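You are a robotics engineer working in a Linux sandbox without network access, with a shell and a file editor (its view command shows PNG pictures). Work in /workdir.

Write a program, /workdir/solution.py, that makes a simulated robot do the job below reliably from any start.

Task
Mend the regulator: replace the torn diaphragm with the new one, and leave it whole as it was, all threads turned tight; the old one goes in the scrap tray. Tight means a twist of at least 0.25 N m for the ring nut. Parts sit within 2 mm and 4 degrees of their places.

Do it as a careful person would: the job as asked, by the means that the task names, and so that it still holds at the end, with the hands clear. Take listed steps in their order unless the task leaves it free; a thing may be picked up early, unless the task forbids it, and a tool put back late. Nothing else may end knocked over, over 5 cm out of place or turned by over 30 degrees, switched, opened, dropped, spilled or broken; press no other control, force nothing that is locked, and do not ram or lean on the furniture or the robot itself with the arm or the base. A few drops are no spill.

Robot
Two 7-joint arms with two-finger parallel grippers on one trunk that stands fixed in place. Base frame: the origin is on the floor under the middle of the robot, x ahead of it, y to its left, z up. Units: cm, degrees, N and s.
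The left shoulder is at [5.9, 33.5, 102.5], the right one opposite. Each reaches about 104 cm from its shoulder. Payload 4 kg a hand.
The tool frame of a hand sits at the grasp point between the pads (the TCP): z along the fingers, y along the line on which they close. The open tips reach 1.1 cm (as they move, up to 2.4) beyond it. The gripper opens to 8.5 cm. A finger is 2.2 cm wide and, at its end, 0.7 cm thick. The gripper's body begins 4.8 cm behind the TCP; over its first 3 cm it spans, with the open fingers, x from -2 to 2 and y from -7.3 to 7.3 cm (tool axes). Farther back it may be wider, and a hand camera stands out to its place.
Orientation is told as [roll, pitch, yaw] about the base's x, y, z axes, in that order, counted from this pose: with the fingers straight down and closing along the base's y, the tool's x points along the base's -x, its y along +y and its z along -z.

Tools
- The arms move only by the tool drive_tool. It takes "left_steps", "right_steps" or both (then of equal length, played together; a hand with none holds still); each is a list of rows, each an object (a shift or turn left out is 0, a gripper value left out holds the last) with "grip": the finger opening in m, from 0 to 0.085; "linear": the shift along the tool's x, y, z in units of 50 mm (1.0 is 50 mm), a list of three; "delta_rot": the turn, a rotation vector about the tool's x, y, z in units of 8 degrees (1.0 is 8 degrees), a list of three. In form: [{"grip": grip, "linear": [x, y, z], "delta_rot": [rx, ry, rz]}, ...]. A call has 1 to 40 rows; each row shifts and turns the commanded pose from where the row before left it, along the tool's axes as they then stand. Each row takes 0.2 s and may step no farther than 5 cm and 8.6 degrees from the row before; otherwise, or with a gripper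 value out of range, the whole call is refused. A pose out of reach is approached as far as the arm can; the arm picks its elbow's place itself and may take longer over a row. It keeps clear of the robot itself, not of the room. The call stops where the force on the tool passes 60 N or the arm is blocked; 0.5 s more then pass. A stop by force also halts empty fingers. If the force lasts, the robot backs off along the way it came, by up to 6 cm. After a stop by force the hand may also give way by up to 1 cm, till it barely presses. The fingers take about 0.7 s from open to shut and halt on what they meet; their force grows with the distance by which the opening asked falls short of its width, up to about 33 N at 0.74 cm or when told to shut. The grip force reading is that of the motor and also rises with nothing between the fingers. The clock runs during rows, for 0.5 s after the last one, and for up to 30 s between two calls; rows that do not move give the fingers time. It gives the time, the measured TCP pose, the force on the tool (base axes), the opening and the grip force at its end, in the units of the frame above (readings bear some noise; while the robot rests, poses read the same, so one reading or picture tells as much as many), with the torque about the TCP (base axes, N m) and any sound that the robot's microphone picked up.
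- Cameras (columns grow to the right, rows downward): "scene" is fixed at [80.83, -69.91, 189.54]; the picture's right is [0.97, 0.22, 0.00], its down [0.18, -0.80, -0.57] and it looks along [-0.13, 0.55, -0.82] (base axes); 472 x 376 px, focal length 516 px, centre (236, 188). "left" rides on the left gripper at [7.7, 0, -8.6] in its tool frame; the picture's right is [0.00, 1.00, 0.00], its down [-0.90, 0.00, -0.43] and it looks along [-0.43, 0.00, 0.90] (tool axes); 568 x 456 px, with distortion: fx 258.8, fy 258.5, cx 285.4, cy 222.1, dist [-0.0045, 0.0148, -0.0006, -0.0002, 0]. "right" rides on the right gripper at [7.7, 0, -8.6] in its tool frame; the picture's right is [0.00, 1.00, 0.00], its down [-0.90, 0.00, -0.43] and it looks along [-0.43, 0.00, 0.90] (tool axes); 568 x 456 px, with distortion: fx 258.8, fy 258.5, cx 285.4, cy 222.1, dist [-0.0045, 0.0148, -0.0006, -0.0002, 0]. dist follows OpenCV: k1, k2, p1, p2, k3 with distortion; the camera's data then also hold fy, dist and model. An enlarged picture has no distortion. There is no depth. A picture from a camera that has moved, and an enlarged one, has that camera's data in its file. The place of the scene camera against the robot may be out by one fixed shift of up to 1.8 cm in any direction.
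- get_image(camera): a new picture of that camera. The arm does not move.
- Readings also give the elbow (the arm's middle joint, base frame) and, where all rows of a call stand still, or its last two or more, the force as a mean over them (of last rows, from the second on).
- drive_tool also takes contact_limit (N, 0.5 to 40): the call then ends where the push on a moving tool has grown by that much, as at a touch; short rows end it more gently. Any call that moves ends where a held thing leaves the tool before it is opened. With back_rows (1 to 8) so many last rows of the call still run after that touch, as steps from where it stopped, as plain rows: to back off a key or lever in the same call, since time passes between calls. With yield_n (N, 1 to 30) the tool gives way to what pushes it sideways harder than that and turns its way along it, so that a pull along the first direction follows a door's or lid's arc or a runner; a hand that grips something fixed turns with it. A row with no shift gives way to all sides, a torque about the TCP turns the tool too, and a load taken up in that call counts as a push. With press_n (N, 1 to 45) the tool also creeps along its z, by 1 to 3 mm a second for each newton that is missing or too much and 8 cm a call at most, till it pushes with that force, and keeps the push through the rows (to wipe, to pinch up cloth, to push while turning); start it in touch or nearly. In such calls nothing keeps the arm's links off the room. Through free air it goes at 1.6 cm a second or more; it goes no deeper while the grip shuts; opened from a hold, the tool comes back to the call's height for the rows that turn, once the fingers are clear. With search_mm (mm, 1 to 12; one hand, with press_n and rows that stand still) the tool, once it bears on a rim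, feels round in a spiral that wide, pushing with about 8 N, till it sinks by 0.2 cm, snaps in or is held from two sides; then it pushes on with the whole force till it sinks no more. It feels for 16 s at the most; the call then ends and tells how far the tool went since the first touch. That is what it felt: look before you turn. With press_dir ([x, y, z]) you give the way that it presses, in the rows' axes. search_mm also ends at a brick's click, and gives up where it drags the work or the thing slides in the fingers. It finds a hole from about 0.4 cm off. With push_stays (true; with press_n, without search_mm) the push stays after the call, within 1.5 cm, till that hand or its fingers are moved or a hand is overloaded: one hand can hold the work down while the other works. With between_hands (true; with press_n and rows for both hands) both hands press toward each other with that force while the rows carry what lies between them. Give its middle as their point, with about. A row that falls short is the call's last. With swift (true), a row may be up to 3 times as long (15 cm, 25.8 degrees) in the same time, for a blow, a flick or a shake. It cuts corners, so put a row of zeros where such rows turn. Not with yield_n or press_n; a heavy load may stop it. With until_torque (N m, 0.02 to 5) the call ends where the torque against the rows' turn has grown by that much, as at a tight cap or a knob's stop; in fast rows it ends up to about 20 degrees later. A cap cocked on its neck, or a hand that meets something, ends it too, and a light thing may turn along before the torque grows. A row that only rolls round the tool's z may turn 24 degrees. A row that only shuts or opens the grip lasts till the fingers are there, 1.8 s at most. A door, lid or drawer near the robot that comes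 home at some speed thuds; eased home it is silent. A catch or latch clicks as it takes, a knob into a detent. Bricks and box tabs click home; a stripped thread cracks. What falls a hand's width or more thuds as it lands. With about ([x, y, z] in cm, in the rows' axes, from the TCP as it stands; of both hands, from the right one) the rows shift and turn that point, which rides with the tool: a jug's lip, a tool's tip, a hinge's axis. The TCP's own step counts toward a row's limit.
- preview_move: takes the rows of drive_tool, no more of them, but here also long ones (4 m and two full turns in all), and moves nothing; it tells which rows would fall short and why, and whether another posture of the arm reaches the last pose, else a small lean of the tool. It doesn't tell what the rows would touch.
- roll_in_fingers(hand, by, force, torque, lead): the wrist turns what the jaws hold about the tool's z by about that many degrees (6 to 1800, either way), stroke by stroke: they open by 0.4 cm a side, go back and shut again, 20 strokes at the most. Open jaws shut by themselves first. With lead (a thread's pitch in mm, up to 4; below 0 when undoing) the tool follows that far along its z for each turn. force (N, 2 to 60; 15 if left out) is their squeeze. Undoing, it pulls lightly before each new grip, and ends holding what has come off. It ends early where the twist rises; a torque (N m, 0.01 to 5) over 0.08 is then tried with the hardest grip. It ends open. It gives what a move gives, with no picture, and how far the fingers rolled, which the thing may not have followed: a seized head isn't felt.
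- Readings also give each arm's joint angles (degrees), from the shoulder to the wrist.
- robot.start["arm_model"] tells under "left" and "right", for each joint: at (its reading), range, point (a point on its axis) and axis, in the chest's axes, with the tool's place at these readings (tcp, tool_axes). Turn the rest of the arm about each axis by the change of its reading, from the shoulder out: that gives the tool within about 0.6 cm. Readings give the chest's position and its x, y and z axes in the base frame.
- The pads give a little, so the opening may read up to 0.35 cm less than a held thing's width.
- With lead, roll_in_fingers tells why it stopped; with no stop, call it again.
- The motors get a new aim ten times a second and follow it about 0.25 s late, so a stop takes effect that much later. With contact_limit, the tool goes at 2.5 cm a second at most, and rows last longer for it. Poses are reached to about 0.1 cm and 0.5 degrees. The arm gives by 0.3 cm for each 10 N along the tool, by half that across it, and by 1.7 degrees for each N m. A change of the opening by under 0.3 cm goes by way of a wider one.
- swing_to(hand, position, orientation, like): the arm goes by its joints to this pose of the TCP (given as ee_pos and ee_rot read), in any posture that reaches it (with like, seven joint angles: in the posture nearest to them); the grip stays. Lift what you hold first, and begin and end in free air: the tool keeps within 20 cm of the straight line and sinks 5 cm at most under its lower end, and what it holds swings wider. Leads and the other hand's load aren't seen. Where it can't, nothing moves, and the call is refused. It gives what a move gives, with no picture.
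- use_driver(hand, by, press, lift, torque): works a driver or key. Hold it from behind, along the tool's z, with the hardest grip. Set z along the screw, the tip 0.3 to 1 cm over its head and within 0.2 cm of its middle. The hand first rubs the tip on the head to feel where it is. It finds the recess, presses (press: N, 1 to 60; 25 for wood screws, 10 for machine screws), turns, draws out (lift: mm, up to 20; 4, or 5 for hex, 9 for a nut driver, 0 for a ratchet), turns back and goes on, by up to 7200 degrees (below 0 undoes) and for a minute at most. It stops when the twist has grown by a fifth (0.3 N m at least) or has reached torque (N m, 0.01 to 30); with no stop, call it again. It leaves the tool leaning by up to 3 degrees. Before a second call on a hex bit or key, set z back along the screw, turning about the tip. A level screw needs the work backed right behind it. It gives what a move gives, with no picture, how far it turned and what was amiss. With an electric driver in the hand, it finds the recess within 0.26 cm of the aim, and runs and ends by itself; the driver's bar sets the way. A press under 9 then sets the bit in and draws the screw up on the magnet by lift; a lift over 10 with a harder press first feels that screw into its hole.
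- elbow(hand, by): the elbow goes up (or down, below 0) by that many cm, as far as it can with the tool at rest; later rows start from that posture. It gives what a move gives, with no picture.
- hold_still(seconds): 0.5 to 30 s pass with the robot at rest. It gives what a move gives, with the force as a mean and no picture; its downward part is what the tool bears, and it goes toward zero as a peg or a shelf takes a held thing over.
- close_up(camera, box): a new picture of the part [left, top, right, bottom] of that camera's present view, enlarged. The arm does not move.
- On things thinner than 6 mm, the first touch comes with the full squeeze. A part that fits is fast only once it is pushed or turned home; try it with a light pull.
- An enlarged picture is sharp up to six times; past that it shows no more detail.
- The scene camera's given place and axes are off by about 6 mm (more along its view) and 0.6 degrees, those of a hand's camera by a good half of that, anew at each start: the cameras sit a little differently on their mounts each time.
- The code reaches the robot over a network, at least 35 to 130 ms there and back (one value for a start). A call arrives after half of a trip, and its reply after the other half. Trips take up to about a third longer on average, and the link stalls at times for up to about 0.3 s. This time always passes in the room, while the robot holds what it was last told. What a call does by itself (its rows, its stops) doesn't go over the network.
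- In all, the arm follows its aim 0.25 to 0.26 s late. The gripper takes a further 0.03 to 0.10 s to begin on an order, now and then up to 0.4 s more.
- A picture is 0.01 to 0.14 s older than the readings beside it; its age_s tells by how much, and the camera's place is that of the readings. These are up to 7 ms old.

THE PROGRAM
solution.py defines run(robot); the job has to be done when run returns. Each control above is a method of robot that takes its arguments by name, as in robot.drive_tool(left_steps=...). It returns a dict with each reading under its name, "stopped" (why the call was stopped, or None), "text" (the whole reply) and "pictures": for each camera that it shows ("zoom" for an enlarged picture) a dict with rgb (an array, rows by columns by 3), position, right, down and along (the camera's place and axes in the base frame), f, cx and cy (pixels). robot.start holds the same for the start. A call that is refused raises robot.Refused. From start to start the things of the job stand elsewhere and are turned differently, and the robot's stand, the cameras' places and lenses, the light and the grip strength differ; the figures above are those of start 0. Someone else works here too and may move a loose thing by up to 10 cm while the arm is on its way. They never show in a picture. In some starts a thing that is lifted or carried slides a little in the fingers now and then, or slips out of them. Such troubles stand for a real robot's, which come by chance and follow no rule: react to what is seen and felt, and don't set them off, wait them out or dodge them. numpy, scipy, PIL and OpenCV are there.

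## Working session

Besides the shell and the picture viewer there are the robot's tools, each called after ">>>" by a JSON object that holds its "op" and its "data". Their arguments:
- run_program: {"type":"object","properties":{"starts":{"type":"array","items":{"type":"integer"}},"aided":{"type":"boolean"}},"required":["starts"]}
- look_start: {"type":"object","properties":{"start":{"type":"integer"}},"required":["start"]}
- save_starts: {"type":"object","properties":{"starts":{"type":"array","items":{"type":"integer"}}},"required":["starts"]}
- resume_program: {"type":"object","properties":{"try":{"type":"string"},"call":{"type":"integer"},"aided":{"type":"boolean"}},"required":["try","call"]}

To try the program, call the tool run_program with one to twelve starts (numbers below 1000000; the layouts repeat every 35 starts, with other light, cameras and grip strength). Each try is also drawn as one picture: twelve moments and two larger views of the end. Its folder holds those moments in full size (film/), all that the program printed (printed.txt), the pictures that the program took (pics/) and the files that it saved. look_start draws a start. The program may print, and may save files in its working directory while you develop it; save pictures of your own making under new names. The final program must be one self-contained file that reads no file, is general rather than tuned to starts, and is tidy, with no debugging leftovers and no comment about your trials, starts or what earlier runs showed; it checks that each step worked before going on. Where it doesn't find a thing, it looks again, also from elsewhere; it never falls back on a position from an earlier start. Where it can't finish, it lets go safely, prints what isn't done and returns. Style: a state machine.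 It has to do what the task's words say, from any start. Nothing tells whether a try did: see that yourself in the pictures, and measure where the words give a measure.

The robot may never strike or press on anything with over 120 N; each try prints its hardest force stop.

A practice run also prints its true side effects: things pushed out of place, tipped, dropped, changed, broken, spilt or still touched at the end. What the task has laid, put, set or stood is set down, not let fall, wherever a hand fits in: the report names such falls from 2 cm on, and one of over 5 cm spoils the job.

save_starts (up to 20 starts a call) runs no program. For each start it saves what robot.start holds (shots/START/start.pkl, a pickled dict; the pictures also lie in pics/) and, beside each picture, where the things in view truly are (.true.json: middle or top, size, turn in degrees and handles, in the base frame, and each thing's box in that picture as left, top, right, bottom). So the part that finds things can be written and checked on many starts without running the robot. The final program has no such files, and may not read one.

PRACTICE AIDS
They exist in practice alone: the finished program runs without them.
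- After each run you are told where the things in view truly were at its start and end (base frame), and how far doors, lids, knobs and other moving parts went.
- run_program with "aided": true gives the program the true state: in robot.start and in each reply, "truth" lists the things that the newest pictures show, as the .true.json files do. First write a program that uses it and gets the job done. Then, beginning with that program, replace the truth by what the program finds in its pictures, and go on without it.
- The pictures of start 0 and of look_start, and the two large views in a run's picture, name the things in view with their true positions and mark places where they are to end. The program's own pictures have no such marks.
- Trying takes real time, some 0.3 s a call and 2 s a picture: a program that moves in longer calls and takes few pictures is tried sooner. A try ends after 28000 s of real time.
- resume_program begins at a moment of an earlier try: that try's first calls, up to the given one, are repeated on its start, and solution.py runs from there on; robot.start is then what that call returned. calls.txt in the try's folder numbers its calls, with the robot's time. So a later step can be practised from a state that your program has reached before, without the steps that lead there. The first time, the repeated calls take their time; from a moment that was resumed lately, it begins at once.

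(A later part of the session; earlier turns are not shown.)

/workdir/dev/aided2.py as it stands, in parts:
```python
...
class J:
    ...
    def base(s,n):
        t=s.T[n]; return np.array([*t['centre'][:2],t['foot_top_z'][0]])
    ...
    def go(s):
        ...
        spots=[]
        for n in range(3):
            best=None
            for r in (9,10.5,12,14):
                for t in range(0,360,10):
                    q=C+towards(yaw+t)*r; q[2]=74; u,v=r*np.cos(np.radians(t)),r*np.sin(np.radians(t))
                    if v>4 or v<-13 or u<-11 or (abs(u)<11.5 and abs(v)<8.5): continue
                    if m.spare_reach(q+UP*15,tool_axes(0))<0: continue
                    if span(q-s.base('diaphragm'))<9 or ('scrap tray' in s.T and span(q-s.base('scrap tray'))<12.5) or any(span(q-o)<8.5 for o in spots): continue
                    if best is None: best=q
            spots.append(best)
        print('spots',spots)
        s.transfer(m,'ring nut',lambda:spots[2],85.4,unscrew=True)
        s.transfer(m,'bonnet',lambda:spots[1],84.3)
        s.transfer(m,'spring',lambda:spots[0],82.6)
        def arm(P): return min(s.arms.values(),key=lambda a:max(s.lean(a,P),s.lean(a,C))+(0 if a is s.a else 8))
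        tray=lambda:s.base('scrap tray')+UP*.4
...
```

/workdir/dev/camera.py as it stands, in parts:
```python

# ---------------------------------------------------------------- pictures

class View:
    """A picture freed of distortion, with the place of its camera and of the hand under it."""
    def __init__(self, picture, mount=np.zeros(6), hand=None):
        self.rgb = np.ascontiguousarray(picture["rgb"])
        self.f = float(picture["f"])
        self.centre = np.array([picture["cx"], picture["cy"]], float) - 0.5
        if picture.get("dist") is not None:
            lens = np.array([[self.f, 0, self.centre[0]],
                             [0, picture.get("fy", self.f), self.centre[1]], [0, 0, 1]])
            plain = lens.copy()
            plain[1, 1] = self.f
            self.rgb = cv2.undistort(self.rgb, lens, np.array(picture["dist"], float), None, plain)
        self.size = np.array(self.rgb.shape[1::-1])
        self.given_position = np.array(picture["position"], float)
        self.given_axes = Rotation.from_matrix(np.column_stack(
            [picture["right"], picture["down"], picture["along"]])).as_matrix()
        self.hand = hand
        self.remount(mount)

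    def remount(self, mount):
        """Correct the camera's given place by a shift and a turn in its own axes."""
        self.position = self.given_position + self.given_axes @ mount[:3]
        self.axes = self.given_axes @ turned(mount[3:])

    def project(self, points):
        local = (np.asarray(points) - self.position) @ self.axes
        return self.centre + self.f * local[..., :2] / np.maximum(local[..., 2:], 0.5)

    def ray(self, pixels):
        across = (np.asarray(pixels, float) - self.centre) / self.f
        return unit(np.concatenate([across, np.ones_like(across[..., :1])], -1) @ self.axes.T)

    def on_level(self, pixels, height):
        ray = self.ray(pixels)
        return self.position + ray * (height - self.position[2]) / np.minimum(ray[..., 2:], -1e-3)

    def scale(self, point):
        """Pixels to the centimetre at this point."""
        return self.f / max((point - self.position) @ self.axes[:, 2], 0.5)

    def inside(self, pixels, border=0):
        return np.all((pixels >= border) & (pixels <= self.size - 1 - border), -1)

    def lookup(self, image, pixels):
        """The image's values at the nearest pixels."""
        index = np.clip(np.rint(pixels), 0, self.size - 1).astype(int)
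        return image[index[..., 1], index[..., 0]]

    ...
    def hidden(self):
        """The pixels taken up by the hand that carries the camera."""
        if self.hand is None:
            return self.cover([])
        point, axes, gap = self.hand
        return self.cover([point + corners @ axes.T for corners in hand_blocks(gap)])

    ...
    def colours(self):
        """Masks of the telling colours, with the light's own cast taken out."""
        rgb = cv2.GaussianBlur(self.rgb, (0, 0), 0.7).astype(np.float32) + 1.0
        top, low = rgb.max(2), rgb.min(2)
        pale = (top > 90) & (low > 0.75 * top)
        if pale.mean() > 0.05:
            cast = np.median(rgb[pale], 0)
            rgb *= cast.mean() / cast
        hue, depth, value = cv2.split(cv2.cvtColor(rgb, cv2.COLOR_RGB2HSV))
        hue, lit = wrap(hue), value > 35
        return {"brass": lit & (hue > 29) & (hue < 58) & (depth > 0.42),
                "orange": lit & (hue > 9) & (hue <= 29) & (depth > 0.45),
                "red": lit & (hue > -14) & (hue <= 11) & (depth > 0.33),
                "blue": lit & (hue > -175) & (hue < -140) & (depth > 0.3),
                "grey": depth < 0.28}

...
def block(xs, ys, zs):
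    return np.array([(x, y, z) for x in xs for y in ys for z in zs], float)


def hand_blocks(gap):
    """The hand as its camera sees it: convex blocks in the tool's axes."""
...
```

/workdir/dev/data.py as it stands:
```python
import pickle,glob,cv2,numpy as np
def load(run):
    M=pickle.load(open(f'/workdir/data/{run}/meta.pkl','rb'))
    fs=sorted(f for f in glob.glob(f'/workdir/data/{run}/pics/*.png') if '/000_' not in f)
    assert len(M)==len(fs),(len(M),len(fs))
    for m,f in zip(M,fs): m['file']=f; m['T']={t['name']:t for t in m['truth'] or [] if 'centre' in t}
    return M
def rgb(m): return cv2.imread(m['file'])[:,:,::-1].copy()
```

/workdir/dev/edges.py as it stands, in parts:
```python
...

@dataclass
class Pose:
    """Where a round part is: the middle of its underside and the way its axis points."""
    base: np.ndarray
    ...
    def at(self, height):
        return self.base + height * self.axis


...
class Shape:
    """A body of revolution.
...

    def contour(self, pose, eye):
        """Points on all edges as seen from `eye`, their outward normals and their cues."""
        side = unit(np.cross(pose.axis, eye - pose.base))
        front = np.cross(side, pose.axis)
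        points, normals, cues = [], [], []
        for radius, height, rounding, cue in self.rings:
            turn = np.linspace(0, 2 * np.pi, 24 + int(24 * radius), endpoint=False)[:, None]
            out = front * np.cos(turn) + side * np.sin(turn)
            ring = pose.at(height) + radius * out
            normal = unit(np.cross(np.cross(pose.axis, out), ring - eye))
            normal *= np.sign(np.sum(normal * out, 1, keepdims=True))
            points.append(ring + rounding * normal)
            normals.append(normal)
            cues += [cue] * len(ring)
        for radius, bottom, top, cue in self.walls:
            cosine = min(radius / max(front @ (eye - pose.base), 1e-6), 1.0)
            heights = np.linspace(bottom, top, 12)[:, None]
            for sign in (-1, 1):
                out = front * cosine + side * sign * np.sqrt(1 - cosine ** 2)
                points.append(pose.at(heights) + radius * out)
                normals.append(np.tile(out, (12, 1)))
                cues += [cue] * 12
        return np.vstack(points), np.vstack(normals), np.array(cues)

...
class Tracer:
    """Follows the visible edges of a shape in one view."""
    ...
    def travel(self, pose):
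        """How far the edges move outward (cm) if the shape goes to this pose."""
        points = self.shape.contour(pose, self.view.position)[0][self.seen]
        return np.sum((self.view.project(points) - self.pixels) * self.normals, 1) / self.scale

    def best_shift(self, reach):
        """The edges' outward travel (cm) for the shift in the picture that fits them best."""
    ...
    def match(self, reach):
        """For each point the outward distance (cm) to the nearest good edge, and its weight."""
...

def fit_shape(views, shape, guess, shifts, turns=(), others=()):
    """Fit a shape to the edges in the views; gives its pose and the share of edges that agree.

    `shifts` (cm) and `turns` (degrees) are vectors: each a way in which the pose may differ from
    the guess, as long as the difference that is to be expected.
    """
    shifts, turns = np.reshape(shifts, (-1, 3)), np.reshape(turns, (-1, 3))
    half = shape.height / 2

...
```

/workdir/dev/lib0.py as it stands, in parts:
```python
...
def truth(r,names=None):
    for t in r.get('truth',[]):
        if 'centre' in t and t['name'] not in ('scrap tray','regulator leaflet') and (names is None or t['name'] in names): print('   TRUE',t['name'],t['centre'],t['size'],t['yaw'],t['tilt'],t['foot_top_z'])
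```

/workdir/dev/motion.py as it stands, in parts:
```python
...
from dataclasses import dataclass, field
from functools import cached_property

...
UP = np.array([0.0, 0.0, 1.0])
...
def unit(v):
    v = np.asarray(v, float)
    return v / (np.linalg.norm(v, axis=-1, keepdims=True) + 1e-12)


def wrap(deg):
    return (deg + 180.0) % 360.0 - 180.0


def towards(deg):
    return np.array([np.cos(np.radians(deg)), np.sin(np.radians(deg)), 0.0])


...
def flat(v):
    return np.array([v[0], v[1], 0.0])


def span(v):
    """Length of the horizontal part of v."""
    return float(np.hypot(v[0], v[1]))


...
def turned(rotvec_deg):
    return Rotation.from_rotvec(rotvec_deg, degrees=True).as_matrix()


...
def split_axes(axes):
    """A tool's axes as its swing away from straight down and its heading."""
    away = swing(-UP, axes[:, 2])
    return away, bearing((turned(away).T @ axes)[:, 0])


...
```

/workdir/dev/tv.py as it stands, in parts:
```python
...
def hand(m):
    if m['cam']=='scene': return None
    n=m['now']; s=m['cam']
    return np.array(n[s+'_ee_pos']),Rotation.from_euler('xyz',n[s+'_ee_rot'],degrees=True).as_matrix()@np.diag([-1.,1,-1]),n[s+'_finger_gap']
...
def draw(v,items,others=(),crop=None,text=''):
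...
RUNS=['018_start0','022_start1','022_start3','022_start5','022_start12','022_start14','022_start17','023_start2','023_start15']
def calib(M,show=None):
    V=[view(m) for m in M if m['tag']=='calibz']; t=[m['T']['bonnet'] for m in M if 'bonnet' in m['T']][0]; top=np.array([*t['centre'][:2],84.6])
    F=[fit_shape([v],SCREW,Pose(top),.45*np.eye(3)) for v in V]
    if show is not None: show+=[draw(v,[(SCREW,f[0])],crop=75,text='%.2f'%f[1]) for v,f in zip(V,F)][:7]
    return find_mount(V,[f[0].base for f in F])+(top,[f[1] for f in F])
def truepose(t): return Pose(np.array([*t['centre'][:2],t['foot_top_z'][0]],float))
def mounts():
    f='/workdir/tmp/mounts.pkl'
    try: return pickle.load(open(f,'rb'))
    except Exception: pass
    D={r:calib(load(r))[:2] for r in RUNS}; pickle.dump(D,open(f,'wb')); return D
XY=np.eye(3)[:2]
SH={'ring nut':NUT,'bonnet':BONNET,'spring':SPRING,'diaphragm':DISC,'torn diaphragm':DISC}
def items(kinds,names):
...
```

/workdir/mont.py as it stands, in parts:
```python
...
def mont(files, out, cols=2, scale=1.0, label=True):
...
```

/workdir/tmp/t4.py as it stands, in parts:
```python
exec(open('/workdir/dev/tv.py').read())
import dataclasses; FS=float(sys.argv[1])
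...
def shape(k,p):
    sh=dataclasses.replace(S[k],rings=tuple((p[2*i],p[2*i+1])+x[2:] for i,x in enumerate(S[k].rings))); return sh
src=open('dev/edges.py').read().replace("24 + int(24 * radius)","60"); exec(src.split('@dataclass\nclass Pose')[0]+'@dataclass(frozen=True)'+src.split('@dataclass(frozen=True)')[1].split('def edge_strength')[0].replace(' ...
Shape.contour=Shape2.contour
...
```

```bash
cd /workdir
python3 - <<'E'
s=open('dev/edges.py').read()
a=s.index("def fit_shape(")
s=s[:a]+'''def fit_shape(views, shape, guess, shifts, turns=(), others=(), mount=None):
    """Fit a shape to the edges in the views; gives its pose and the share of edges that agree.

    `shifts` (cm) and `turns` (degrees) are vectors: each a way in which the pose may differ from
    the guess, as long as the difference that is to be expected. If `mount` is given, the camera's
    place on the hand is fitted as well and written into it.
    """
    shifts, turns = np.reshape(shifts, (-1, 3)), np.reshape(turns, (-1, 3))
    half, cut = shape.height / 2, [len(shifts), len(shifts) + len(turns)]

    def pose_of(x):
        shift, turn, play = np.split(x, cut)
        if mount is not None:
            mount[:] = MOUNT_PLAY * play
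            for view in views:
                view.remount(mount)
        axis = turned(turn @ turns) @ guess.axis
        return Pose(guess.at(half) + shift @ shifts - half * axis, axis)

    x = np.zeros(cut[1] + (0 if mount is None else 6))
    widest = 2.0 * np.linalg.norm(shifts, axis=1).max() + (0.0 if mount is None else 0.6)
    for stage, reach in enumerate((widest, 0.25, 0.18, 0.13, 0.1, 0.07, 0.07, 0.07)):
        tracers = [Tracer(view, shape, pose_of(x), others) for view in views]
        tracers = [tracer for tracer in tracers if len(tracer.pixels) >= 20]
        if not tracers:
            return guess, 0.0
        if stage == 0:
            offset = np.concatenate([tracer.best_shift(reach) for tracer in tracers])
            worth, noise = np.ones_like(offset), 0.3
        else:
            offset, worth = np.hstack([tracer.match(reach) for tracer in tracers])
            noise = reach / 3
        nudged = (pose_of(x + 0.01 * way) for way in np.eye(len(x)))
        slope = np.column_stack([np.concatenate([tracer.travel(pose) for tracer in tracers]) / 0.01
                                 for pose in nudged])
        step = np.zeros_like(x)
        for _ in range(6):
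            weight = 0.3 * worth / (noise ** 2 + (offset - slope @ step) ** 2)
            step = np.linalg.solve(slope.T @ (slope * weight[:, None]) + np.eye(len(x)),
                                   slope.T @ (weight * offset) - x)
        x += step
    return pose_of(x), float(np.mean((np.abs(offset - slope @ step) < 0.035) & (worth > 0)))
'''
s=s.replace('''
@dataclass
class Pose''','''
MOUNT_PLAY = np.array([0.3, 0.3, 0.3, 0.3, 0.3, 0.3])  # cm and degrees


@dataclass
class Pose''')
s=s.replace('''    def contour(self''','''    def with_part(self, other, height):
        """This shape with another one standing `height` above its underside."""
        return Shape(
            self.tiers + tuple((a + height, b + height, i, o) for a, b, i, o in other.tiers),
            self.rings + tuple((r, z + height, t, cue) for r, z, t, cue in other.rings),
            self.walls + tuple((r, a + height, b + height, cue) for r, a, b, cue in other.walls))

    def contour(self''')
open('dev/edges.py','w').write(s)
s=open('dev/tv.py').read()
a=s.index("def calib("); b=s.index("def truepose")
s=s[:a]+'''def calib(M,show=None,use=None):
    V=[view(m) for m in M if m['tag']=='calibz']; t=[m['T']['bonnet'] for m in M if 'bonnet' in m['T']][0]; top=np.array([*t['centre'][:2],79.4])
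    if use: V=[V[i] for i in use]
    mo=np.zeros(6); p,q=fit_shape(V,WHOLE_TOP,Pose(top+[.2,-.2,.2]),.3*np.eye(3),mount=mo)
    if show is not None: show+=[draw(v,[(WHOLE_TOP,p)]) for v in V][:7]
    return mo,p.base+UP*5.2,q
def exact(c):
    if c[1]>40: return np.array([round(c[0]),44.,0])
    v=round((c[0]+c[1])/2**.5); return np.array([v+42,v-42,0])/2**.5
'''+s[b:]
s=s.replace("'torn diaphragm':DISC","'torn diaphragm':TORN")
open('dev/tv.py','w').write(s)
E
cat > dev/shapes.py <<'E'


NUT = Shape(tiers=((0.0, 1.3, 2.5, 2.73), (1.3, 1.58, 1.64, 2.73)),
            rings=((2.785, 1.62, 0.0, 0), (2.825, 0.1, 0.0, 1), (1.57, 1.625, 0.0, 0)))
BONNET = Shape(tiers=((0.0, 0.68, 0.0, 2.04), (0.68, 4.12, 0.0, 1.43), (4.12, 4.44, 0.0, 1.2),
                      (4.44, 4.6, 0.0, 0.62)),
               rings=((2.11, 0.44, 0.0, 1), (2.075, 0.72, 0.0, 0), (1.465, 4.15, 0.0, 0),
                      (1.247, 4.47, 0.0, 0), (0.673, 4.635, 0.0, -1)),
               walls=((1.48, 1.0, 3.7, 0),))
SPRING = Shape(tiers=((0.0, 2.9, 0.74, 0.9), (2.9, 3.4, 0.8, 0.84)),
               rings=((0.835, 3.04, 0.12, 0), (0.835, 3.04, -0.12, 0), (0.835, 0.25, 0.12, 0)),
               walls=((0.955, 0.4, 2.8, 0),))
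DISC = Shape(tiers=((0.0, 0.35, 0.0, 2.02), (0.35, 0.49, 0.0, 1.28), (0.49, 2.2, 0.0, 0.54)),
             rings=((2.06, 0.385, 0.0, 1), (1.33, 0.52, 0.0, -1), (0.49, 2.17, 0.1, 0)))
TORN = Shape(DISC.tiers, tuple(ring[:3] + (0,) for ring in DISC.rings))
NECK = Shape(tiers=((-1.5, 0.88, 2.24, 2.42),), rings=((2.34, 0.92, 0.0, 0), (2.2, 0.92, 0.0, 0)))
SEAT = Shape(NECK.tiers, NECK.rings + ((1.285, 0.1, 0.0, 0), (0.53, 0.1, 0.0, 1),
                                       (0.243, 0.1, 0.0, -1)))
WHOLE_TOP = NUT.with_part(BONNET, 0.5)
E
cat > tmp/t1.py <<'E'
exec(open('/workdir/dev/tv.py').read())
ims=[]; D=pickle.load(open('tmp/mounts2.pkl','rb'))
import time
for r in RUNS:
    t=time.time(); M=load(r); mo,P,q=calib(M,ims); t=time.time()-t; mo2,P2,q2=calib(M,None,[0,1,2,5,6])
    print(r,mo,mo-D[r][0],P-exact(P),'%.2f %.1fs'%(q,t),'| 5 views',mo2-mo,P2-exact(P))
mont(ims[21:28]+ims[49:50],'tmp/a.png',4,.8)
E
rm tmp/mounts.pkl; export OMP_NUM_THREADS=1 MALLOC_MMAP_THRESHOLD_=1000000000 MALLOC_TRIM_THRESHOLD_=1000000000; python3 tmp/t1.py
cat > tmp/t5.py <<'E'
exec(open('/workdir/dev/tv.py').read())
rng=np.random.default_rng(0); D=mounts()
for n in SH:
  for kind in ['table','seat','hand']:
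    E=[]
    for r,m,_,mo in items(['hand'] if kind=='hand' else ['lookz','after','orbit'],[n]):
        t=m['T'][n]; v=view(m,mo); p,R,g=v.hand; tp=truepose(t); C=exact(D[r][1])
        if t['tilt']>2 or (kind=='hand' and g<.5) or (kind!='hand' and (tp.base[2]>76)!=(kind=='seat')) or (kind!='hand' and span(tp.base-p)>15): continue
        oth=[(NECK,Pose(C+UP*79.5))]+([(BONNET,Pose(C+UP*79.9))] if n=='ring nut' and m['now']['t']>0 and kind!='table' else [])
        if kind=='hand':
            g=Pose(tp.base-R[:,2]*rng.uniform(0,.7)+R[:,0]*rng.normal(0,.05)); f,q=fit_shape([v],SH[n],g,[.12*R[:,0],.05*R[:,1],.5*R[:,2]],[2*R[:,1],.5*R[:,0]],oth)
        else:
            g=Pose(tp.base+[*rng.uniform(-.5,.5,2),0]); f,q=fit_shape([v],SH[n],g,[*(.4*XY),UP*(.3 if kind=='seat' else .02)],3*XY if kind=='seat' else (),oth)
        e=f.at(SH[n].height/2)-tp.at(SH[n].height/2); h=towards(split_axes(R)[1]); E.append([e@h,e@np.cross(UP,h),e[2],f.tilt,q])
        if span(e)>.15 or abs(e[2])>.25 or f.tilt>3.5: print('   bad',m['file'][14:],m['tag'],np.array(E[-1]))
    E=np.array(E); print(n,kind,len(E),'med',np.median(E,0),'sd',E.std(0),'minq %.2f'%E[:,4].min())
E
time python3 tmp/t5.py
```

```text
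018_start0 [-0.    0.06 -0.24  0.26 -0.13 -0.19] [ 0.01  0.08 -0.07  0.17 -0.03  0.07] [-0.01  0.01 84.68] 0.81 4.7s | 5 views [ 0.02  0.06 -0.14  0.07 -0.04  0.01] [-0.01  0.01 84.74]
022_start1 [ 0.2  -0.04 -0.38  0.    0.    0.01] [ 0.   -0.02  0.   -0.04 -0.   -0.03] [ 0.01 -0.01 84.61] 0.78 1.9s | 5 views [-0.04 -0.01 -0.03 -0.04  0.15 -0.04] [-0.01 -0.01 84.62]
022_start3 [-0.15 -0.09  0.24 -0.29  0.24  0.18] [-0.01 -0.03 -0.01 -0.08  0.04  0.02] [ 0.   -0.03 84.59] 0.81 2.4s | 5 views [-0.03  0.   -0.03 -0.01  0.08  0.09] [-0.   -0.03 84.59]
022_start5 [ 0.2   0.17 -0.19  0.16  0.08 -0.15] [-0.02 -0.03 -0.01 -0.08  0.06 -0.07] [ 0.    0.01 84.6 ] 0.79 1.4s | 5 views [ 0.   -0.01 -0.07 -0.03  0.   -0.09] [-0.    0.01 84.63]
022_start12 [-0.16  0.31  0.24 -0.    0.26 -0.16] [-0.01  0.01 -0.01  0.02  0.05 -0.2 ] [-0.01 -0.   84.63] 0.81 2.2s | 5 views [ 0.02 -0.07 -0.   -0.19 -0.05  0.21] [-0.    0.01 84.59]
022_start14 [ 0.05  0.4  -0.01  0.   -0.47 -0.03] [-0.    0.03 -0.03  0.06  0.    0.02] [ 0.01 -0.01 84.68] 0.83 1.6s | 5 views [-0.02  0.   -0.05 -0.02  0.06  0.07] [ 0.01 -0.02 84.69]
022_start17 [-0.09  0.11  0.07  0.17  0.15  0.38] [ 0.04  0.04  0.03  0.09 -0.13  0.16] [-0.    0.03 84.62] 0.80 2.6s | 5 views [-0.03 -0.07 -0.02 -0.18  0.08 -0.23] [ 0.01  0.03 84.57]
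023_start2 [0.08 0.15 0.44 0.4  0.09 0.17] [ 0.04  0.04  0.04  0.14 -0.08  0.17] [ 0.01 -0.   84.6 ] 0.83 3.3s | 5 views [-0.   -0.02 -0.01 -0.04 -0.02 -0.03] [ 0.01 -0.   84.59]
023_start15 [-0.18  0.47 -0.49 -0.11 -0.51 -0.24] [-0.01  0.   -0.04 -0.01  0.02 -0.07] [ 0.02 -0.02 84.62] 0.80 1.8s | 5 views [ 0.01  0.05 -0.06  0.11 -0.02  0.15] [ 0.02 -0.03 84.65]
ring nut table 14 med [ 0.03 -0.02  0.    0.    0.94] sd [0.03 0.03 0.01 0.   0.05] minq 0.79
ring nut seat 2 med [ 0.06 -0.02  0.04  0.29  0.87] sd [0.02 0.   0.01 0.05 0.02] minq 0.85
   bad 023_start2/pics/339_zoom.png hand ring nut gripped [-0.09  0.03 -0.26  0.18  0.87]
ring nut hand 32 med [-0.04  0.01 -0.14  0.25  0.91] sd [0.04 0.03 0.07 0.43 0.06] minq 0.64
bonnet table 14 med [ 0.01 -0.01 -0.01  0.    0.83] sd [0.04 0.03 0.01 0.   0.04] minq 0.73
bonnet seat 15 med [-0.01 -0.01  0.03  0.28  0.85] sd [0.05 0.02 0.09 0.26 0.05] minq 0.67
bonnet hand 32 med [-0.03 -0.   -0.11  0.35  0.71] sd [0.05 0.03 0.06 0.61 0.06] minq 0.57
   bad 018_start0/pics/268_zoom.png lookz spring [ 0.17  0.05 -0.    0.    0.71]
   bad 023_start2/pics/171_zoom.png orbit spring [ 0.18  0.03 -0.    0.    0.63]
spring table 9 med [ 0.04 -0.02 -0.    0.    0.74] sd [0.08 0.04 0.   0.   0.11] minq 0.53
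   bad 023_start2/pics/141_zoom.png orbit spring [ 0.   -0.02 -0.36  1.65  0.82]
   bad 023_start2/pics/143_zoom.png orbit spring [-0.18 -0.21  0.19  3.47  0.83]
   bad 023_start2/pics/286_zoom.png orbit spring [-0.39 -0.12 -0.11  2.83  0.62]
   bad 023_start2/pics/288_zoom.png orbit spring [-0.07  0.03 -0.3   3.07  0.9 ]
spring seat 11 med [-0.07 -0.02 -0.11  2.83  0.83] sd [0.11 0.07 0.16 0.93 0.07] minq 0.62
   bad 018_start0/pics/152_zoom.png hand spring gripped [ 0.04  0.04 -0.38  1.75  0.72]
   bad 018_start0/pics/154_zoom.png hand spring lift1 [-0.05 -0.   -0.29  0.64  0.68]
   bad 018_start0/pics/156_zoom.png hand spring lift2 [-0.05 -0.    0.36  0.37  0.88]
   bad 018_start0/pics/162_zoom.png hand spring way [-0.04  0.01  0.37  1.11  0.82]
   bad 018_start0/pics/166_zoom.png hand spring low [-0.09  0.01  0.31  0.4   0.79]
   bad 018_start0/pics/168_zoom.png hand spring down 0.02 [-0.1   0.01  0.35  0.51  0.82]
   bad 018_start0/pics/273_zoom.png hand spring gripped [0.02 0.01 0.51 0.89 0.75]
   bad 018_start0/pics/275_zoom.png hand spring lift1 [0.02 0.01 0.45 0.58 0.93]
   bad 018_start0/pics/277_zoom.png hand spring lift2 [-0.08 -0.01  0.42  0.57  0.81]
   bad 018_start0/pics/279_zoom.png hand spring way [-0.04  0.02  0.41  0.9   0.89]
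   bad 018_start0/pics/281_zoom.png hand spring way [-0.02  0.03  0.4   0.56  0.79]
   bad 018_start0/pics/284_zoom.png hand spring way [-0.01  0.02  0.36  0.63  0.87]
   bad 018_start0/pics/287_zoom.png hand spring down -0.01 [ 0.26 -0.   -0.04  0.33  0.84]
   bad 022_start5/pics/173_zoom.png hand spring gripped [-0.2  -0.03 -0.64  0.63  0.72]
   bad 022_start5/pics/182_zoom.png hand spring low [-0.08 -0.02  0.36  2.69  0.8 ]
   bad 023_start2/pics/152_zoom.png hand spring gripped [ 0.06  0.02 -0.39  2.09  0.8 ]
   bad 023_start2/pics/161_zoom.png hand spring low [-0.11  0.01  0.29  0.74  0.88]
   bad 023_start2/pics/268_zoom.png hand spring gripped [-0.06  0.01  0.32  0.92  0.85]
   bad 023_start2/pics/274_zoom.png hand spring over [-0.11  0.02  0.3   0.94  0.88]
spring hand 23 med [-0.04  0.01  0.31  0.88  0.82] sd [0.09 0.02 0.31 0.73 0.06] minq 0.68
diaphragm table 5 med [ 0.02 -0.01  0.    0.    0.95] sd [0.06 0.02 0.   0.   0.02] minq 0.90
diaphragm seat 5 med [-0.06 -0.   -0.08  0.31  0.91] sd [0.05 0.02 0.05 0.14 0.05] minq 0.85
diaphragm hand 9 med [ 0.04  0.02 -0.01  0.39  0.72] sd [0.03 0.02 0.09 0.17 0.09] minq 0.63
   bad 023_start2/pics/206_zoom.png orbit torn diaphragm [ 0.14 -0.08 -0.02  0.    0.93]
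torn diaphragm table 5 med [ 0.03 -0.05 -0.02  0.    0.93] sd [0.06 0.08 0.01 0.   0.04] minq 0.87
   bad 023_start2/pics/177_zoom.png orbit torn diaphragm [-0.15 -0.05 -0.23  0.36  0.96]
   bad 023_start2/pics/179_zoom.png orbit torn diaphragm [ 0.01 -0.02 -0.31  0.44  0.99]
   bad 023_start2/pics/182_zoom.png orbit torn diaphragm [-0.17  0.01 -0.25  0.13  0.94]
   bad 023_start2/pics/184_zoom.png lookz torn diaphragm [-0.    0.02 -0.36  0.3   0.99]
torn diaphragm seat 5 med [-0.02  0.01 -0.25  0.3   0.96] sd [0.08 0.03 0.08 0.11 0.02] minq 0.94
   bad 018_start0/pics/182_zoom.png hand torn diaphragm gripped [ 0.11 -0.    0.49  1.56  0.79]
torn diaphragm hand 10 med [-0.01  0.    0.01  0.41  0.85] sd [0.05 0.03 0.18 0.41 0.16] minq 0.51
real	0m58.737s
user	0m39.702s
sys	0m4.587s
```

```bash
cd /workdir
cat > tmp/t6.py <<'E'
exec(open('/workdir/dev/tv.py').read())
M=load('023_start2'); mo,P=mounts()['023_start2']; C=exact(P); U,V=towards(-45),towards(45)
ims=[]
for m,z in [([m for m in M if m['tag']=='orbit neck'][1],74.6)]+[(m,z) for m,z in zip([m for m in M if m['tag']=='calib'][1:2]*2,(74.6,77))]:
    v=view(m,mo); g=np.mgrid[-5:5:.025,-8:8:.025]; pts=C+g[1][...,None]*U-g[0][...,None]*V+UP*z
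    im=cv2.remap(v.rgb[:,:,::-1],v.project(pts).astype(np.float32),None,cv2.INTER_CUBIC)
    for k in range(0,640,40): cv2.line(im,(k,0),(k,8),(0,0,255)); cv2.line(im,(0,k),(8,k),(0,0,255))
    ims.append(im)
def paint(v):
    im=(v.rgb[:,:,::-1]*.45).astype(np.uint8)
    for k,c in dict(brass=(0,255,255),orange=(0,128,255),red=(255,0,255),blue=(255,128,0)).items(): im[v.colours[k]]=c
    return im
for r,t,i in [('023_start2','calib',1),('023_start2','survey',0),('022_start5','calib',1),('022_start3','calib',1),('022_start14','calib',1),('022_start1','survey',0)]:
    ims.append(paint(view([m for m in load(r) if m['tag']==t][i])))
mont(ims,'tmp/a.png',3,.9)
E
python3 tmp/t6.py
```

```text
(no output)
```

View /workdir/tmp/a.png

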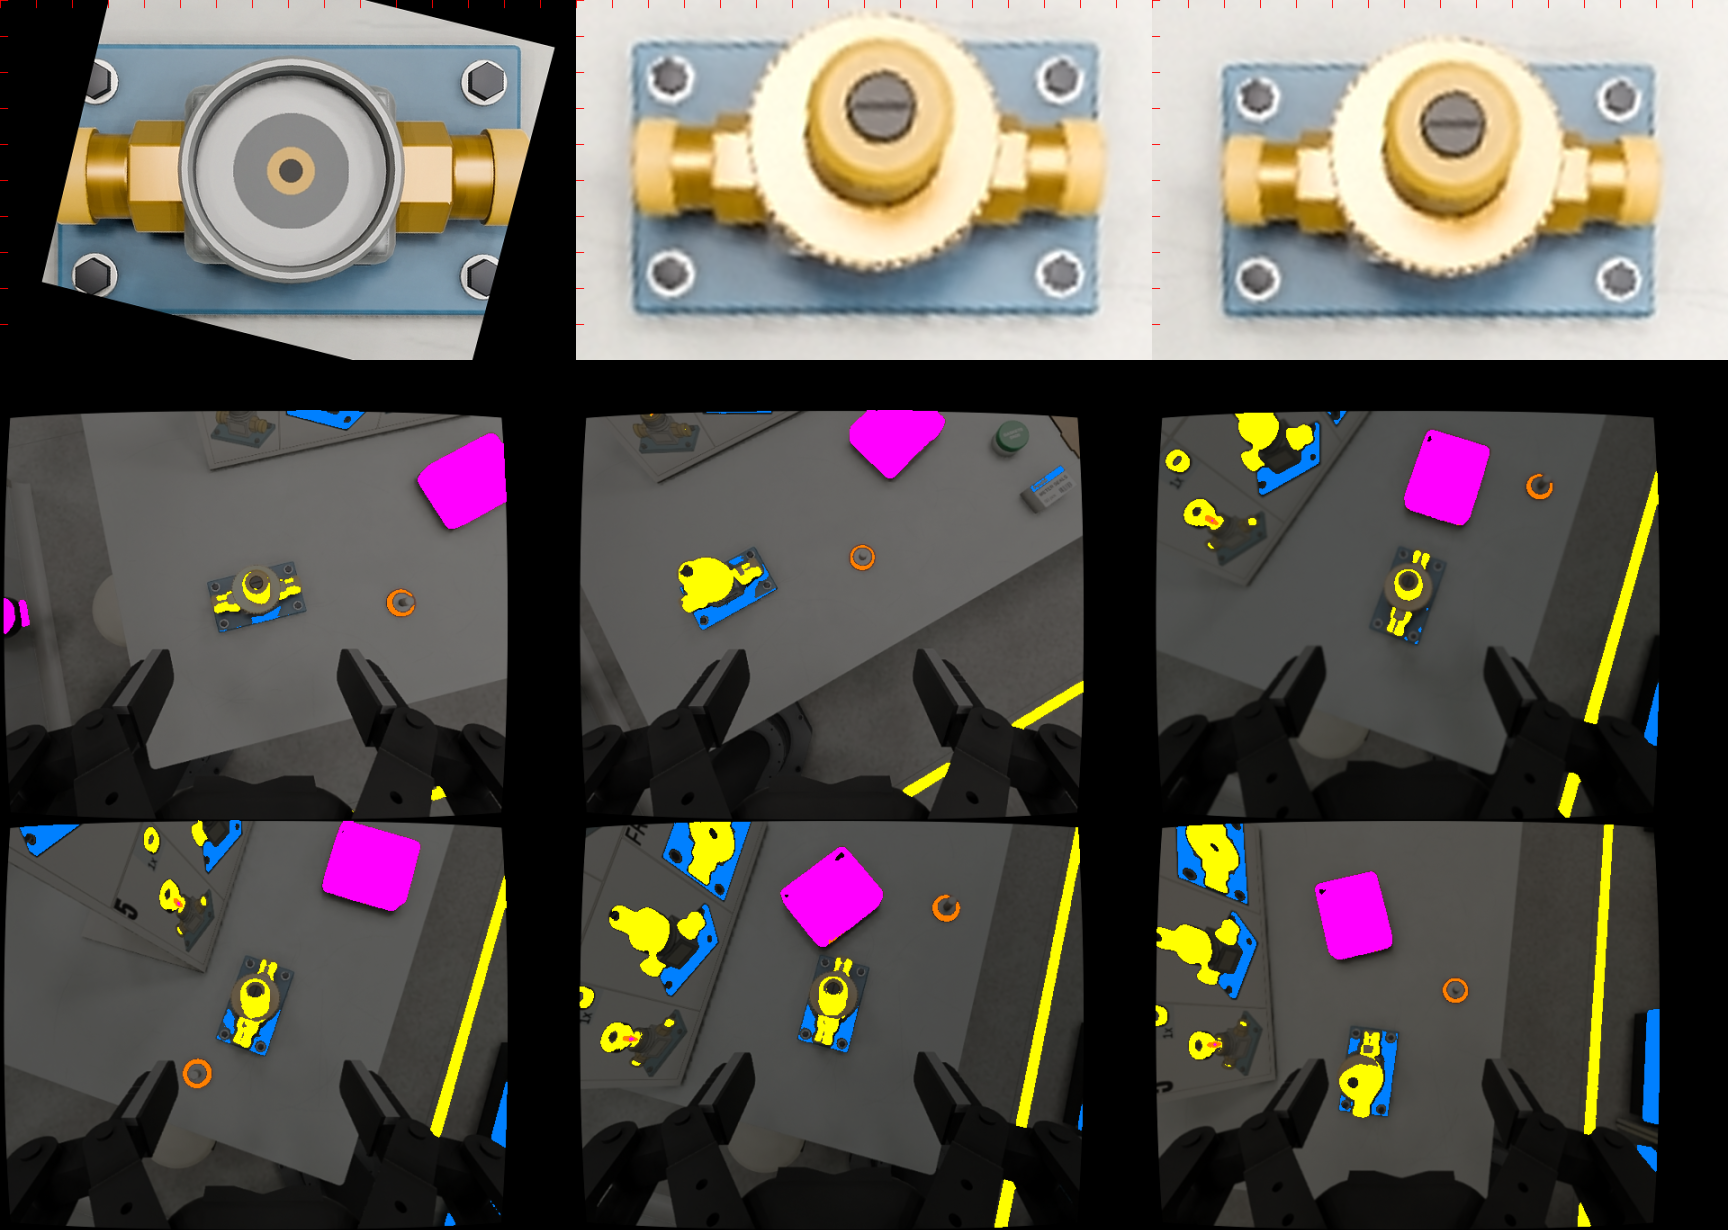

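```bash
cd /workdir; python3 - <<'E'
s=open('dev/camera.py').read()
s=s.replace('''        return {"brass": lit & (hue > 29) & (hue < 58) & (depth > 0.42),
                "orange": lit & (hue > 9) & (hue <= 29) & (depth > 0.45),
                "red": lit & (hue > -14) & (hue <= 11) & (depth > 0.33),
                "blue": lit & (hue > -175) & (hue < -140) & (depth > 0.3),
                "grey": depth < 0.28}''','''        return {"brass": lit & (hue > 27) & (hue < 60) & (depth > 0.17),
                "orange": lit & (hue > 9) & (hue <= 27) & (depth > 0.35),
                "red": lit & (hue > -14) & (hue <= 11) & (depth > 0.25),
                "blue": lit & (hue > -175) & (hue < -135) & (depth > 0.16),
                "grey": (depth < 0.25) | ~lit}''')
s=s.replace('''        """The pixels taken up by the hand that carries the camera."""
        if self.hand is None:
            return self.cover([])
        point, axes, gap = self.hand
        return self.cover([point + corners @ axes.T for corners in hand_blocks(gap)])''','''        """The pixels that show nothing, or the hand that carries the camera."""
        if self.hand is None:
            return self.blank
        point, axes, gap = self.hand
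        return self.blank | self.cover([point + corners @ axes.T for corners in hand_blocks(gap)])''')
s=s.replace('''        if picture.get("dist") is not None:''','''        self.blank = np.zeros(self.rgb.shape[:2], bool)
        if picture.get("dist") is not None:''')
s=s.replace('''            self.rgb = cv2.undistort(self.rgb, lens, np.array(picture["dist"], float), None, plain)
''','''            self.rgb, filled = (
                cv2.undistort(image, lens, np.array(picture["dist"], float), None, plain)
                for image in (self.rgb, np.ones(self.blank.shape, np.float32)))
            self.blank = cv2.erode(filled, np.ones((5, 5))) < 0.99
''')
open('dev/camera.py','w').write(s)
E
cat > dev/find.py <<'E'


# ---------------------------------------------------------------- finding things

def placed(points, origin, yaw):
    """Points given along and across a thing, in the base frame; origin and yaw may be arrays."""
    cos, sin = np.cos(np.radians(yaw))[..., None], np.sin(np.radians(yaw))[..., None]
    u, v, z = np.asarray(points, float).T
    return np.asarray(origin)[..., None, :] + np.stack(
        [u * cos - v * sin, u * sin + v * cos, z + 0 * cos], -1)


def mirrored(points):
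    return [(a * u, b * v, z) for u, v, z in points for a in (-1, 1) for b in (-1, 1)]


BRASS_POINTS = mirrored([(1.5, 1.5, 6.8), (0.7, 0.7, 8.0), (0.7, 0.7, 9.5), (5.2, 0.4, 2.8)])
PLATE_POINTS = mirrored([(4.0, 3.1, 0.6), (2.0, 3.4, 0.6), (5.8, 1.7, 0.6)])
BARE_POINTS = mirrored([(8.0, 3.0, 0.0), (6.5, 5.0, 0.0), (3.5, 5.0, 0.0)])


def find_regulator(views):
    """The foot of the regulator, the bearing of its plate, and how well it fits (up to 1).

    A print of it has the right colours too, but not the right depth, in two views least of all.
    """
    paints = [[cv2.GaussianBlur((view.colours[name] & ~view.hidden).astype(np.float32), (0, 0), 1.5)
               for name in ("brass", "blue")] for view in views]

    def score(guesses):
        total, count = 0.0, 0.0
        for view, (brass, blue) in zip(views, paints):
            top, plate, bare = (view.project(placed(points, guesses[:, :3], guesses[:, 3]))
                                for points in (BRASS_POINTS, PLATE_POINTS, BARE_POINTS))
            seen = np.mean(view.inside(top) & ~view.lookup(view.hidden, top), 1) > 0.7
            fit = (view.lookup(brass, top).mean(1) + view.lookup(blue + 0.3 * brass, plate).mean(1)
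                   - view.lookup(blue + brass, bare).mean(1)) / 2
            total, count = total + seen * fit, count + seen
        return total / np.maximum(count, min(len(views), 2))

    seeds = []
    for view, (brass, blue) in zip(views, paints):
        pixels = np.argwhere((brass > 0.8) & (cv2.dilate(blue, np.ones((31, 31))) > 0.6))[:, ::-1]
        pixels = pixels[::len(pixels) // 120 + 1]
        for height in np.arange(*TABLE_HEIGHTS, 2.0):
            feet = view.on_level(pixels, height + 7.0) - 7.0 * UP
            seeds += [np.column_stack([feet, np.full(len(feet), yaw)]) for yaw in range(0, 180, 20)]
    seeds = np.vstack(seeds)
    seeds = seeds[np.hypot(seeds[:, 0], seeds[:, 1]) < WORK_RADIUS]
    if not len(seeds):
        return np.zeros(3), 0.0, 0.0
    scores = np.concatenate([score(part) for part in np.array_split(seeds, len(seeds) // 4000 + 1)])
    best, noise = seeds[np.argsort(-scores)[:200]], np.random.default_rng(0)
    for spread in np.geomspace(1.0, 0.1, 10):
        tries = np.vstack([best] + [best + spread * noise.normal(size=best.shape) * [1, 1, 1.5, 8]
                                    for _ in range(12)])
        best = tries[np.argsort(-score(tries))[:100]]
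    return best[0, :3], float(best[0, 3]), float(score(best[:1])[0])


def blobs(view, mask, height, smallest, largest):
    """The patches of a mask with an area in this range (cm^2), as points on a level."""
    count, labels, stats, centres = cv2.connectedComponentsWithStats(mask.astype(np.uint8))
    found = []
    for label in range(1, count):
        centre = view.on_level(centres[label], height)
        area = stats[label, cv2.CC_STAT_AREA] / view.scale(centre) ** 2
        if smallest < area < largest and span(centre) < WORK_RADIUS:
            found.append(view.on_level(np.argwhere(labels == label)[:, ::-1], height))
    return found


def outline_box(points):
    """Centre, length, width and bearing of the smallest level rectangle round the points."""
    (x, y), (length, width), yaw = cv2.minAreaRect(points[:, :2].astype(np.float32))
    if length < width:
        length, width, yaw = width, length, yaw + 90.0
    return np.array([x, y, points[0, 2]]), length, width, yaw


class Overlap:
    """Tells how well the outline of some convex bodies covers a mask near a point (0 to 1)."""

    def __init__(self, view, mask, unknown, point, radius):
        self.view = view
        self.open = ~unknown & view.cover([point + block(*[(-radius, radius)] * 2, (0.0,))])
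        self.mask = mask & self.open

    def __call__(self, hulls):
        cover = self.view.cover(hulls) & self.open
        return np.count_nonzero(cover & self.mask) / max(np.count_nonzero(cover | self.mask), 1)


def climb(score, steps):
    """The offsets with the best score, searched in shrinking steps."""
    best = np.zeros(len(steps))
    top = score(best)
    for size in (1.0, 0.5, 0.25, 0.125):
        better = True
        while better:
            better = False
            for step in size * np.vstack([np.diag(steps), -np.diag(steps)]):
                value = score(best + step)
                if value > top + 1e-4:
                    best, top, better = best + step, value, True
    return best, top


def tray_corners(foot, yaw):
    return placed(block((-5.9, 5.9), (-4.9, 4.9), (0.0, TRAY_HEIGHT)), foot, np.array(yaw))


def find_tray(view, table, unknown):
    """The foot and bearing of the scrap tray, or None if too little of it shows."""
    found = []
    for points in blobs(view, view.colours["red"] & ~unknown, table + TRAY_HEIGHT / 2, 45, 260):
        centre, _, _, yaw = outline_box(points)
        overlap = Overlap(view, view.colours["red"], unknown, centre, 11.0)
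        for turn in (yaw, yaw + 90.0):
            def pose(x, turn=turn, centre=centre):
                return np.array([centre[0] + x[0], centre[1] + x[1], table]), turn + x[2]
            best, fit = climb(lambda x: overlap([tray_corners(*pose(x))]), [1.0, 1.0, 6.0])
            found.append((fit, pose(best)))
    fit, pose = max(found, key=lambda item: item[0], default=(0.0, None))
    return pose if fit > 0.78 else None


def raised_points(views, table):
    """Points over the table, from details that show in two of the views."""
    sift, matcher = cv2.SIFT_create(contrastThreshold=0.02), cv2.BFMatcher()
    details = [(view, *sift.detectAndCompute(view.rgb, (~view.hidden).astype(np.uint8)))
               for view in views]
    points = [np.zeros((0, 3))]
    for (one, spots1, looks1), (two, spots2, looks2) in combinations(details, 2):
        if min(len(spots1), len(spots2)) < 5:
            continue
        pairs = [a for a, b in matcher.knnMatch(looks1, looks2, 2) if a.distance < 0.85 * b.distance]
        if not pairs:
            continue
        ray1 = one.ray([spots1[pair.queryIdx].pt for pair in pairs])
        ray2 = two.ray([spots2[pair.trainIdx].pt for pair in pairs])
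        normal, apart = np.cross(ray1, ray2), two.position - one.position
        sine = np.linalg.norm(normal, axis=1) + 1e-9
        depth = np.sum(np.cross(apart, ray2) * normal, 1) / sine ** 2
        good = (sine > 0.12) & (np.abs(normal @ apart) / sine < 0.25) & (depth > 10) & (depth < 80)
        points.append((one.position + depth[:, None] * ray1)[good])
    points = np.vstack(points)
    return points[(points[:, 2] > table + 1.5) & (points[:, 2] < table + 40.0)]


def find_board(points, table, regulator):
    """The leaflet that stands by the work: corners of a block that holds it, or None."""
    points = points[np.linalg.norm((points - regulator)[:, :2], axis=1) > 9.0]
    if len(points) < 12:
        return None
    trios = points[np.random.default_rng(0).integers(len(points), size=(1500, 3))]
    normals = unit(np.cross(trios[:, 1] - trios[:, 0], trios[:, 2] - trios[:, 0]))
    near = np.abs(np.einsum("tpk,tk->tp", points - trios[:, :1], normals)) < 0.6
    near &= ((np.abs(normals[:, 2]) < 0.7) & (np.linalg.norm(normals, axis=1) > 0.5))[:, None]
    face = points[near[near.sum(1).argmax()]]
    if len(face) < 12:
        return None
    middle = face.mean(0)
    normal = np.linalg.svd(face - middle, full_matrices=False)[2][2]
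    normal *= np.sign(normal @ (regulator - middle))
    along = unit(np.cross(UP, normal))
    slope = np.cross(normal, along)
    ends = np.percentile((face - middle) @ along, [2, 98]) + [-7.0, 7.0]
    top = max(np.percentile(face[:, 2], 98) + 5.0, table + 27.0)
    front = [middle + end * along + slope * (z - middle[2]) / slope[2]
             for end in ends for z in (table - 1.0, top)]
    return np.vstack([front, front - 12.0 * unit(flat(normal))])
E
sed -i 's/^from functools import cached_property/from functools import cached_property\nfrom itertools import combinations/' dev/motion.py
cat >> dev/shapes.py <<'E'
TABLE_HEIGHTS = (56.0, 94.0)
WORK_RADIUS = 125.0
TRAY_HEIGHT = 2.5
E
cat > tmp/t7.py <<'E'
MORE=['find']; exec(open('/workdir/dev/tv.py').read())
import json,time
for s in range(20):
    st=pickle.load(open(f'shots/{s}/start.pkl','rb')); T={}
    for f in glob.glob(f'shots/{s}/pics/*.true.json'):
        j=json.load(open(f)); j=j if isinstance(j,list) else j.get('things',j)
        for t in j:
            if 'centre' in t: T[t['name']]=t
    C=np.array([*T['ring nut']['centre'][:2],74])
    V={k:View(p,hand=None if k=='scene' else hand(dict(cam=k,now=st))) for k,p in st['pictures'].items()}
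    t=time.time(); o=''
    for vs in (['scene'],['left','right'],['scene','left','right']):
        p,y,q=find_regulator([V[k] for k in vs]); o+=' | %s %4.0f %.2f'%((p-C).round(1),wrap(2*(y-T['ring nut']['yaw']))/2,q)
    print(s,o,'%.1fs'%(time.time()-t))
D=mounts()
for r in RUNS:
    M=load(r); V=[view(m,D[r][0]) for m in M if m['tag'] in('calib','survey')]; T={}
    for m in M[:22]: T.update(m['T'])
    C=exact(D[r][1])+UP*74; p,y,q=find_regulator(V[1:]); pts=raised_points(V,74); B=find_board(pts,74,C); L=T['regulator leaflet']
    tr=[find_tray(v,74,v.hidden) for v in V]
    loc=lambda P:(P-[*L['centre'][:2],74])@turned(UP*L['yaw'])
    print(r,(p-C).round(1),round(wrap(2*(y-T['ring nut']['yaw']))/2),round(q,2),len(pts),None if B is None else loc(B[:4]).round(1).tolist(),[None if t is None else (round(span(t[0]-T['scrap tray']['centre']),2),round(wrap(2*(t[1]-T['scrap tray']['yaw']))/2)) for t in tr][:5])
E
export OMP_NUM_THREADS=1 MALLOC_MMAP_THRESHOLD_=1000000000 MALLOC_TRIM_THRESHOLD_=1000000000; python3 tmp/t7.py
```

```text
0  | [ 2.6 -2.1  1.7]   -1 0.85 | [-0.5 -0.  -0. ]    2 0.81 | [ 1.6  1.  -2.5]    0 0.78 1.9s
1  | [0.  0.5 0.7]   -3 0.79 | [ 2.7 -1.9 -4.6]    3 0.46 | [-0.1  0.5  0.7]   -1 0.81 1.7s
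2  | [ 0.7 -0.5  0.9]    0 0.79 | [ 0.1  0.6 -1.4]   -3 0.79 | [ 0.2  0.7 -1.3]   -1 0.77 1.4s
3  | [ 0.3 -4.   3.3]   -2 0.77 | [-2.5  2.1 -6.7]   13 0.43 | [-0.5 -0.1 -1.4]    4 0.59 1.7s
4  | [ 1.5 -0.1 -1. ]   -1 0.79 | [ 2.3 -0.3 -3.9]    3 0.41 | [ 1.3  0.2 -1.7]    2 0.77 1.6s
5  | [-0.2  1.9  0. ]   -0 0.74 | [-0.4  0.3 -0.3]    1 0.76 | [-0.4  0.3  0.2]    2 0.67 1.6s
6  | [-0.9  2.8 -1.7]   -2 0.78 | [-2.   1.2 -1.3]   90 0.42 | [-0.3  0.1  0.8]    1 0.76 1.5s
7  | [-2.2  0.5 -1.9]    1 0.79 | [  6.7  -1.9 -11.7]  -24 0.45 | [-0.8 -0.3 -0.8]  -25 0.54 2.2s
8  | [-0.7  0.3  1.3]   -3 0.79 | [ 5.3 -2.7 -9.8]  -21 0.53 | [-0.9  1.4  0. ]    2 0.70 1.5s
9  | [1.3 1.1 1.4]   -2 0.77 | [ 50.4  -2.7 -17. ]  -83 0.51 | [ 51.8  -2.8 -18. ]  -72 0.50 1.6s
10  | [ 6.7 -0.9 -6.7]    4 0.72 | [-0.3  1.1 -1.7]   -8 0.57 | [-1.2 -0.7  1. ]    2 0.73 1.7s
11  | [0.6 0.1 0.9]   -0 0.73 | [ 56.4  -8.3 -16.5]   67 0.49 | [-0.   0.4  0.6]    3 0.74 1.7s
12  | [ 0.6 -0.9  1. ]   -4 0.84 | [ 4.4 -1.8 -7.7]    4 0.56 | [ 0.1  0.1 -0.5]    2 0.81 1.9s
13  | [ 3.2 -0.4 -2. ]    0 0.70 | [-2.2  2.9 -5.9]  -83 0.39 | [ 0.9  0.3 -0.6]    6 0.67 2.2s
14  | [-0.3 -0.9  2.7]   -6 0.82 | [-0.2  0.3 -0.2]   -1 0.75 | [-1.2  0.2  0.7]   -1 0.76 3.0s
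15  | [0.2 1.1 1.4]   -3 0.81 | [ 2.1  0.4 -5.1]    2 0.58 | [-0.5  1.2  0.2]   -1 0.75 2.2s
16  | [-0.2 -0.6 -0.1]   -6 0.73 | [ 0.4  0.3 -0.7]    2 0.80 | [ 0.2  0.3 -0.8]   -0 0.76 4.2s
17  | [-0.2  2.7 -0.7]   -6 0.74 | [0.  0.2 0.6]    4 0.75 | [-0.1 -0.8  1.7]    1 0.72 3.0s
18  | [-1.1 -0.1  0.3]    6 0.71 | [-0.9 -0.5  0.3]   -1 0.67 | [-0.4 -0.1  0. ]    3 0.75 3.3s
19  | [ 2.5  0.5 -0.1]    5 0.75 | [ 2.5 -3.5 -5.8]  -14 0.46 | [-2.4  0.1  2.5]  -33 0.46 3.5s
018_start0 [0.  0.  0.6] -18 0.86 856 [[-26.4, -10.8, -1.0], [-26.4, 5.8, 27.0], [2.5, -10.7, -1.0], [2.5, 5.8, 27.0]] [(0.05, 0), None, (0.09, 0), (0.23, 0), None]
022_start1 [ 0.  -0.   0.9] 26 0.9 218 [[-26.5, -10.6, -1.0], [-26.7, 5.2, 27.0], [13.6, -10.1, -1.0], [13.3, 5.8, 27.0]] [(0.2, 0), (0.06, 0), (0.17, 1), (0.19, 0)]
022_start3 [ 0.1 -0.1  0.6] 31 0.88 246 [[-26.8, -10.8, -1.0], [-26.9, 5.8, 27.0], [5.3, -10.5, -1.0], [5.2, 6.1, 27.0]] [(0.03, -1), (0.06, -1), (0.19, -1), (0.19, 0)]
022_start5 [0.  0.1 0.8] 31 0.87 125 [[-23.8, -10.3, -1.0], [-23.8, 5.7, 27.0], [13.6, -10.2, -1.0], [13.6, 5.7, 27.0]] [(0.14, 1), (0.23, 0), (0.1, 0), (0.13, 1)]
022_start12 [-0.  -0.1  0.6] 0 0.88 283 [[-26.4, -10.9, -1.0], [-26.7, 5.4, 27.0], [17.0, -10.2, -1.0], [16.8, 6.1, 27.0]] [(0.05, 0), (0.07, 0), (0.33, 0), (0.07, 0)]
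022_start14 [ 0.1 -0.1  1.1] 26 0.91 170 [[-24.4, -11.3, -1.0], [-24.8, 5.9, 27.0], [25.4, -10.2, -1.0], [25.1, 6.9, 27.0]] [(0.36, 0), (0.13, 1), (0.04, 0), (0.09, 1)]
022_start17 [-0.   0.   0.7] 31 0.88 259 [[-26.5, -11.1, -1.0], [-27.1, 5.7, 27.0], [6.2, -10.0, -1.0], [5.7, 6.7, 27.0]] [(0.18, 1), (0.36, 2), (0.19, 1), (0.2, 1)]
023_start2 [-0.1  0.1  0.7] 43 0.81 45 [[-24.8, -10.5, -1.0], [-24.5, 5.6, 27.0], [8.0, -11.1, -1.0], [8.3, 4.9, 27.0]] [None, (0.1, 0), (1.39, 89), (0.38, 1)]
023_start15 [-0.  -0.1  0.9] 0 0.87 105 [[-26.4, -12.3, -1.0], [-28.3, 5.5, 27.0], [-0.1, -9.5, -1.0], [-2.0, 8.3, 27.0]] [(0.43, 0), (0.08, 1), (0.04, -1), (0.16, -2)]
```

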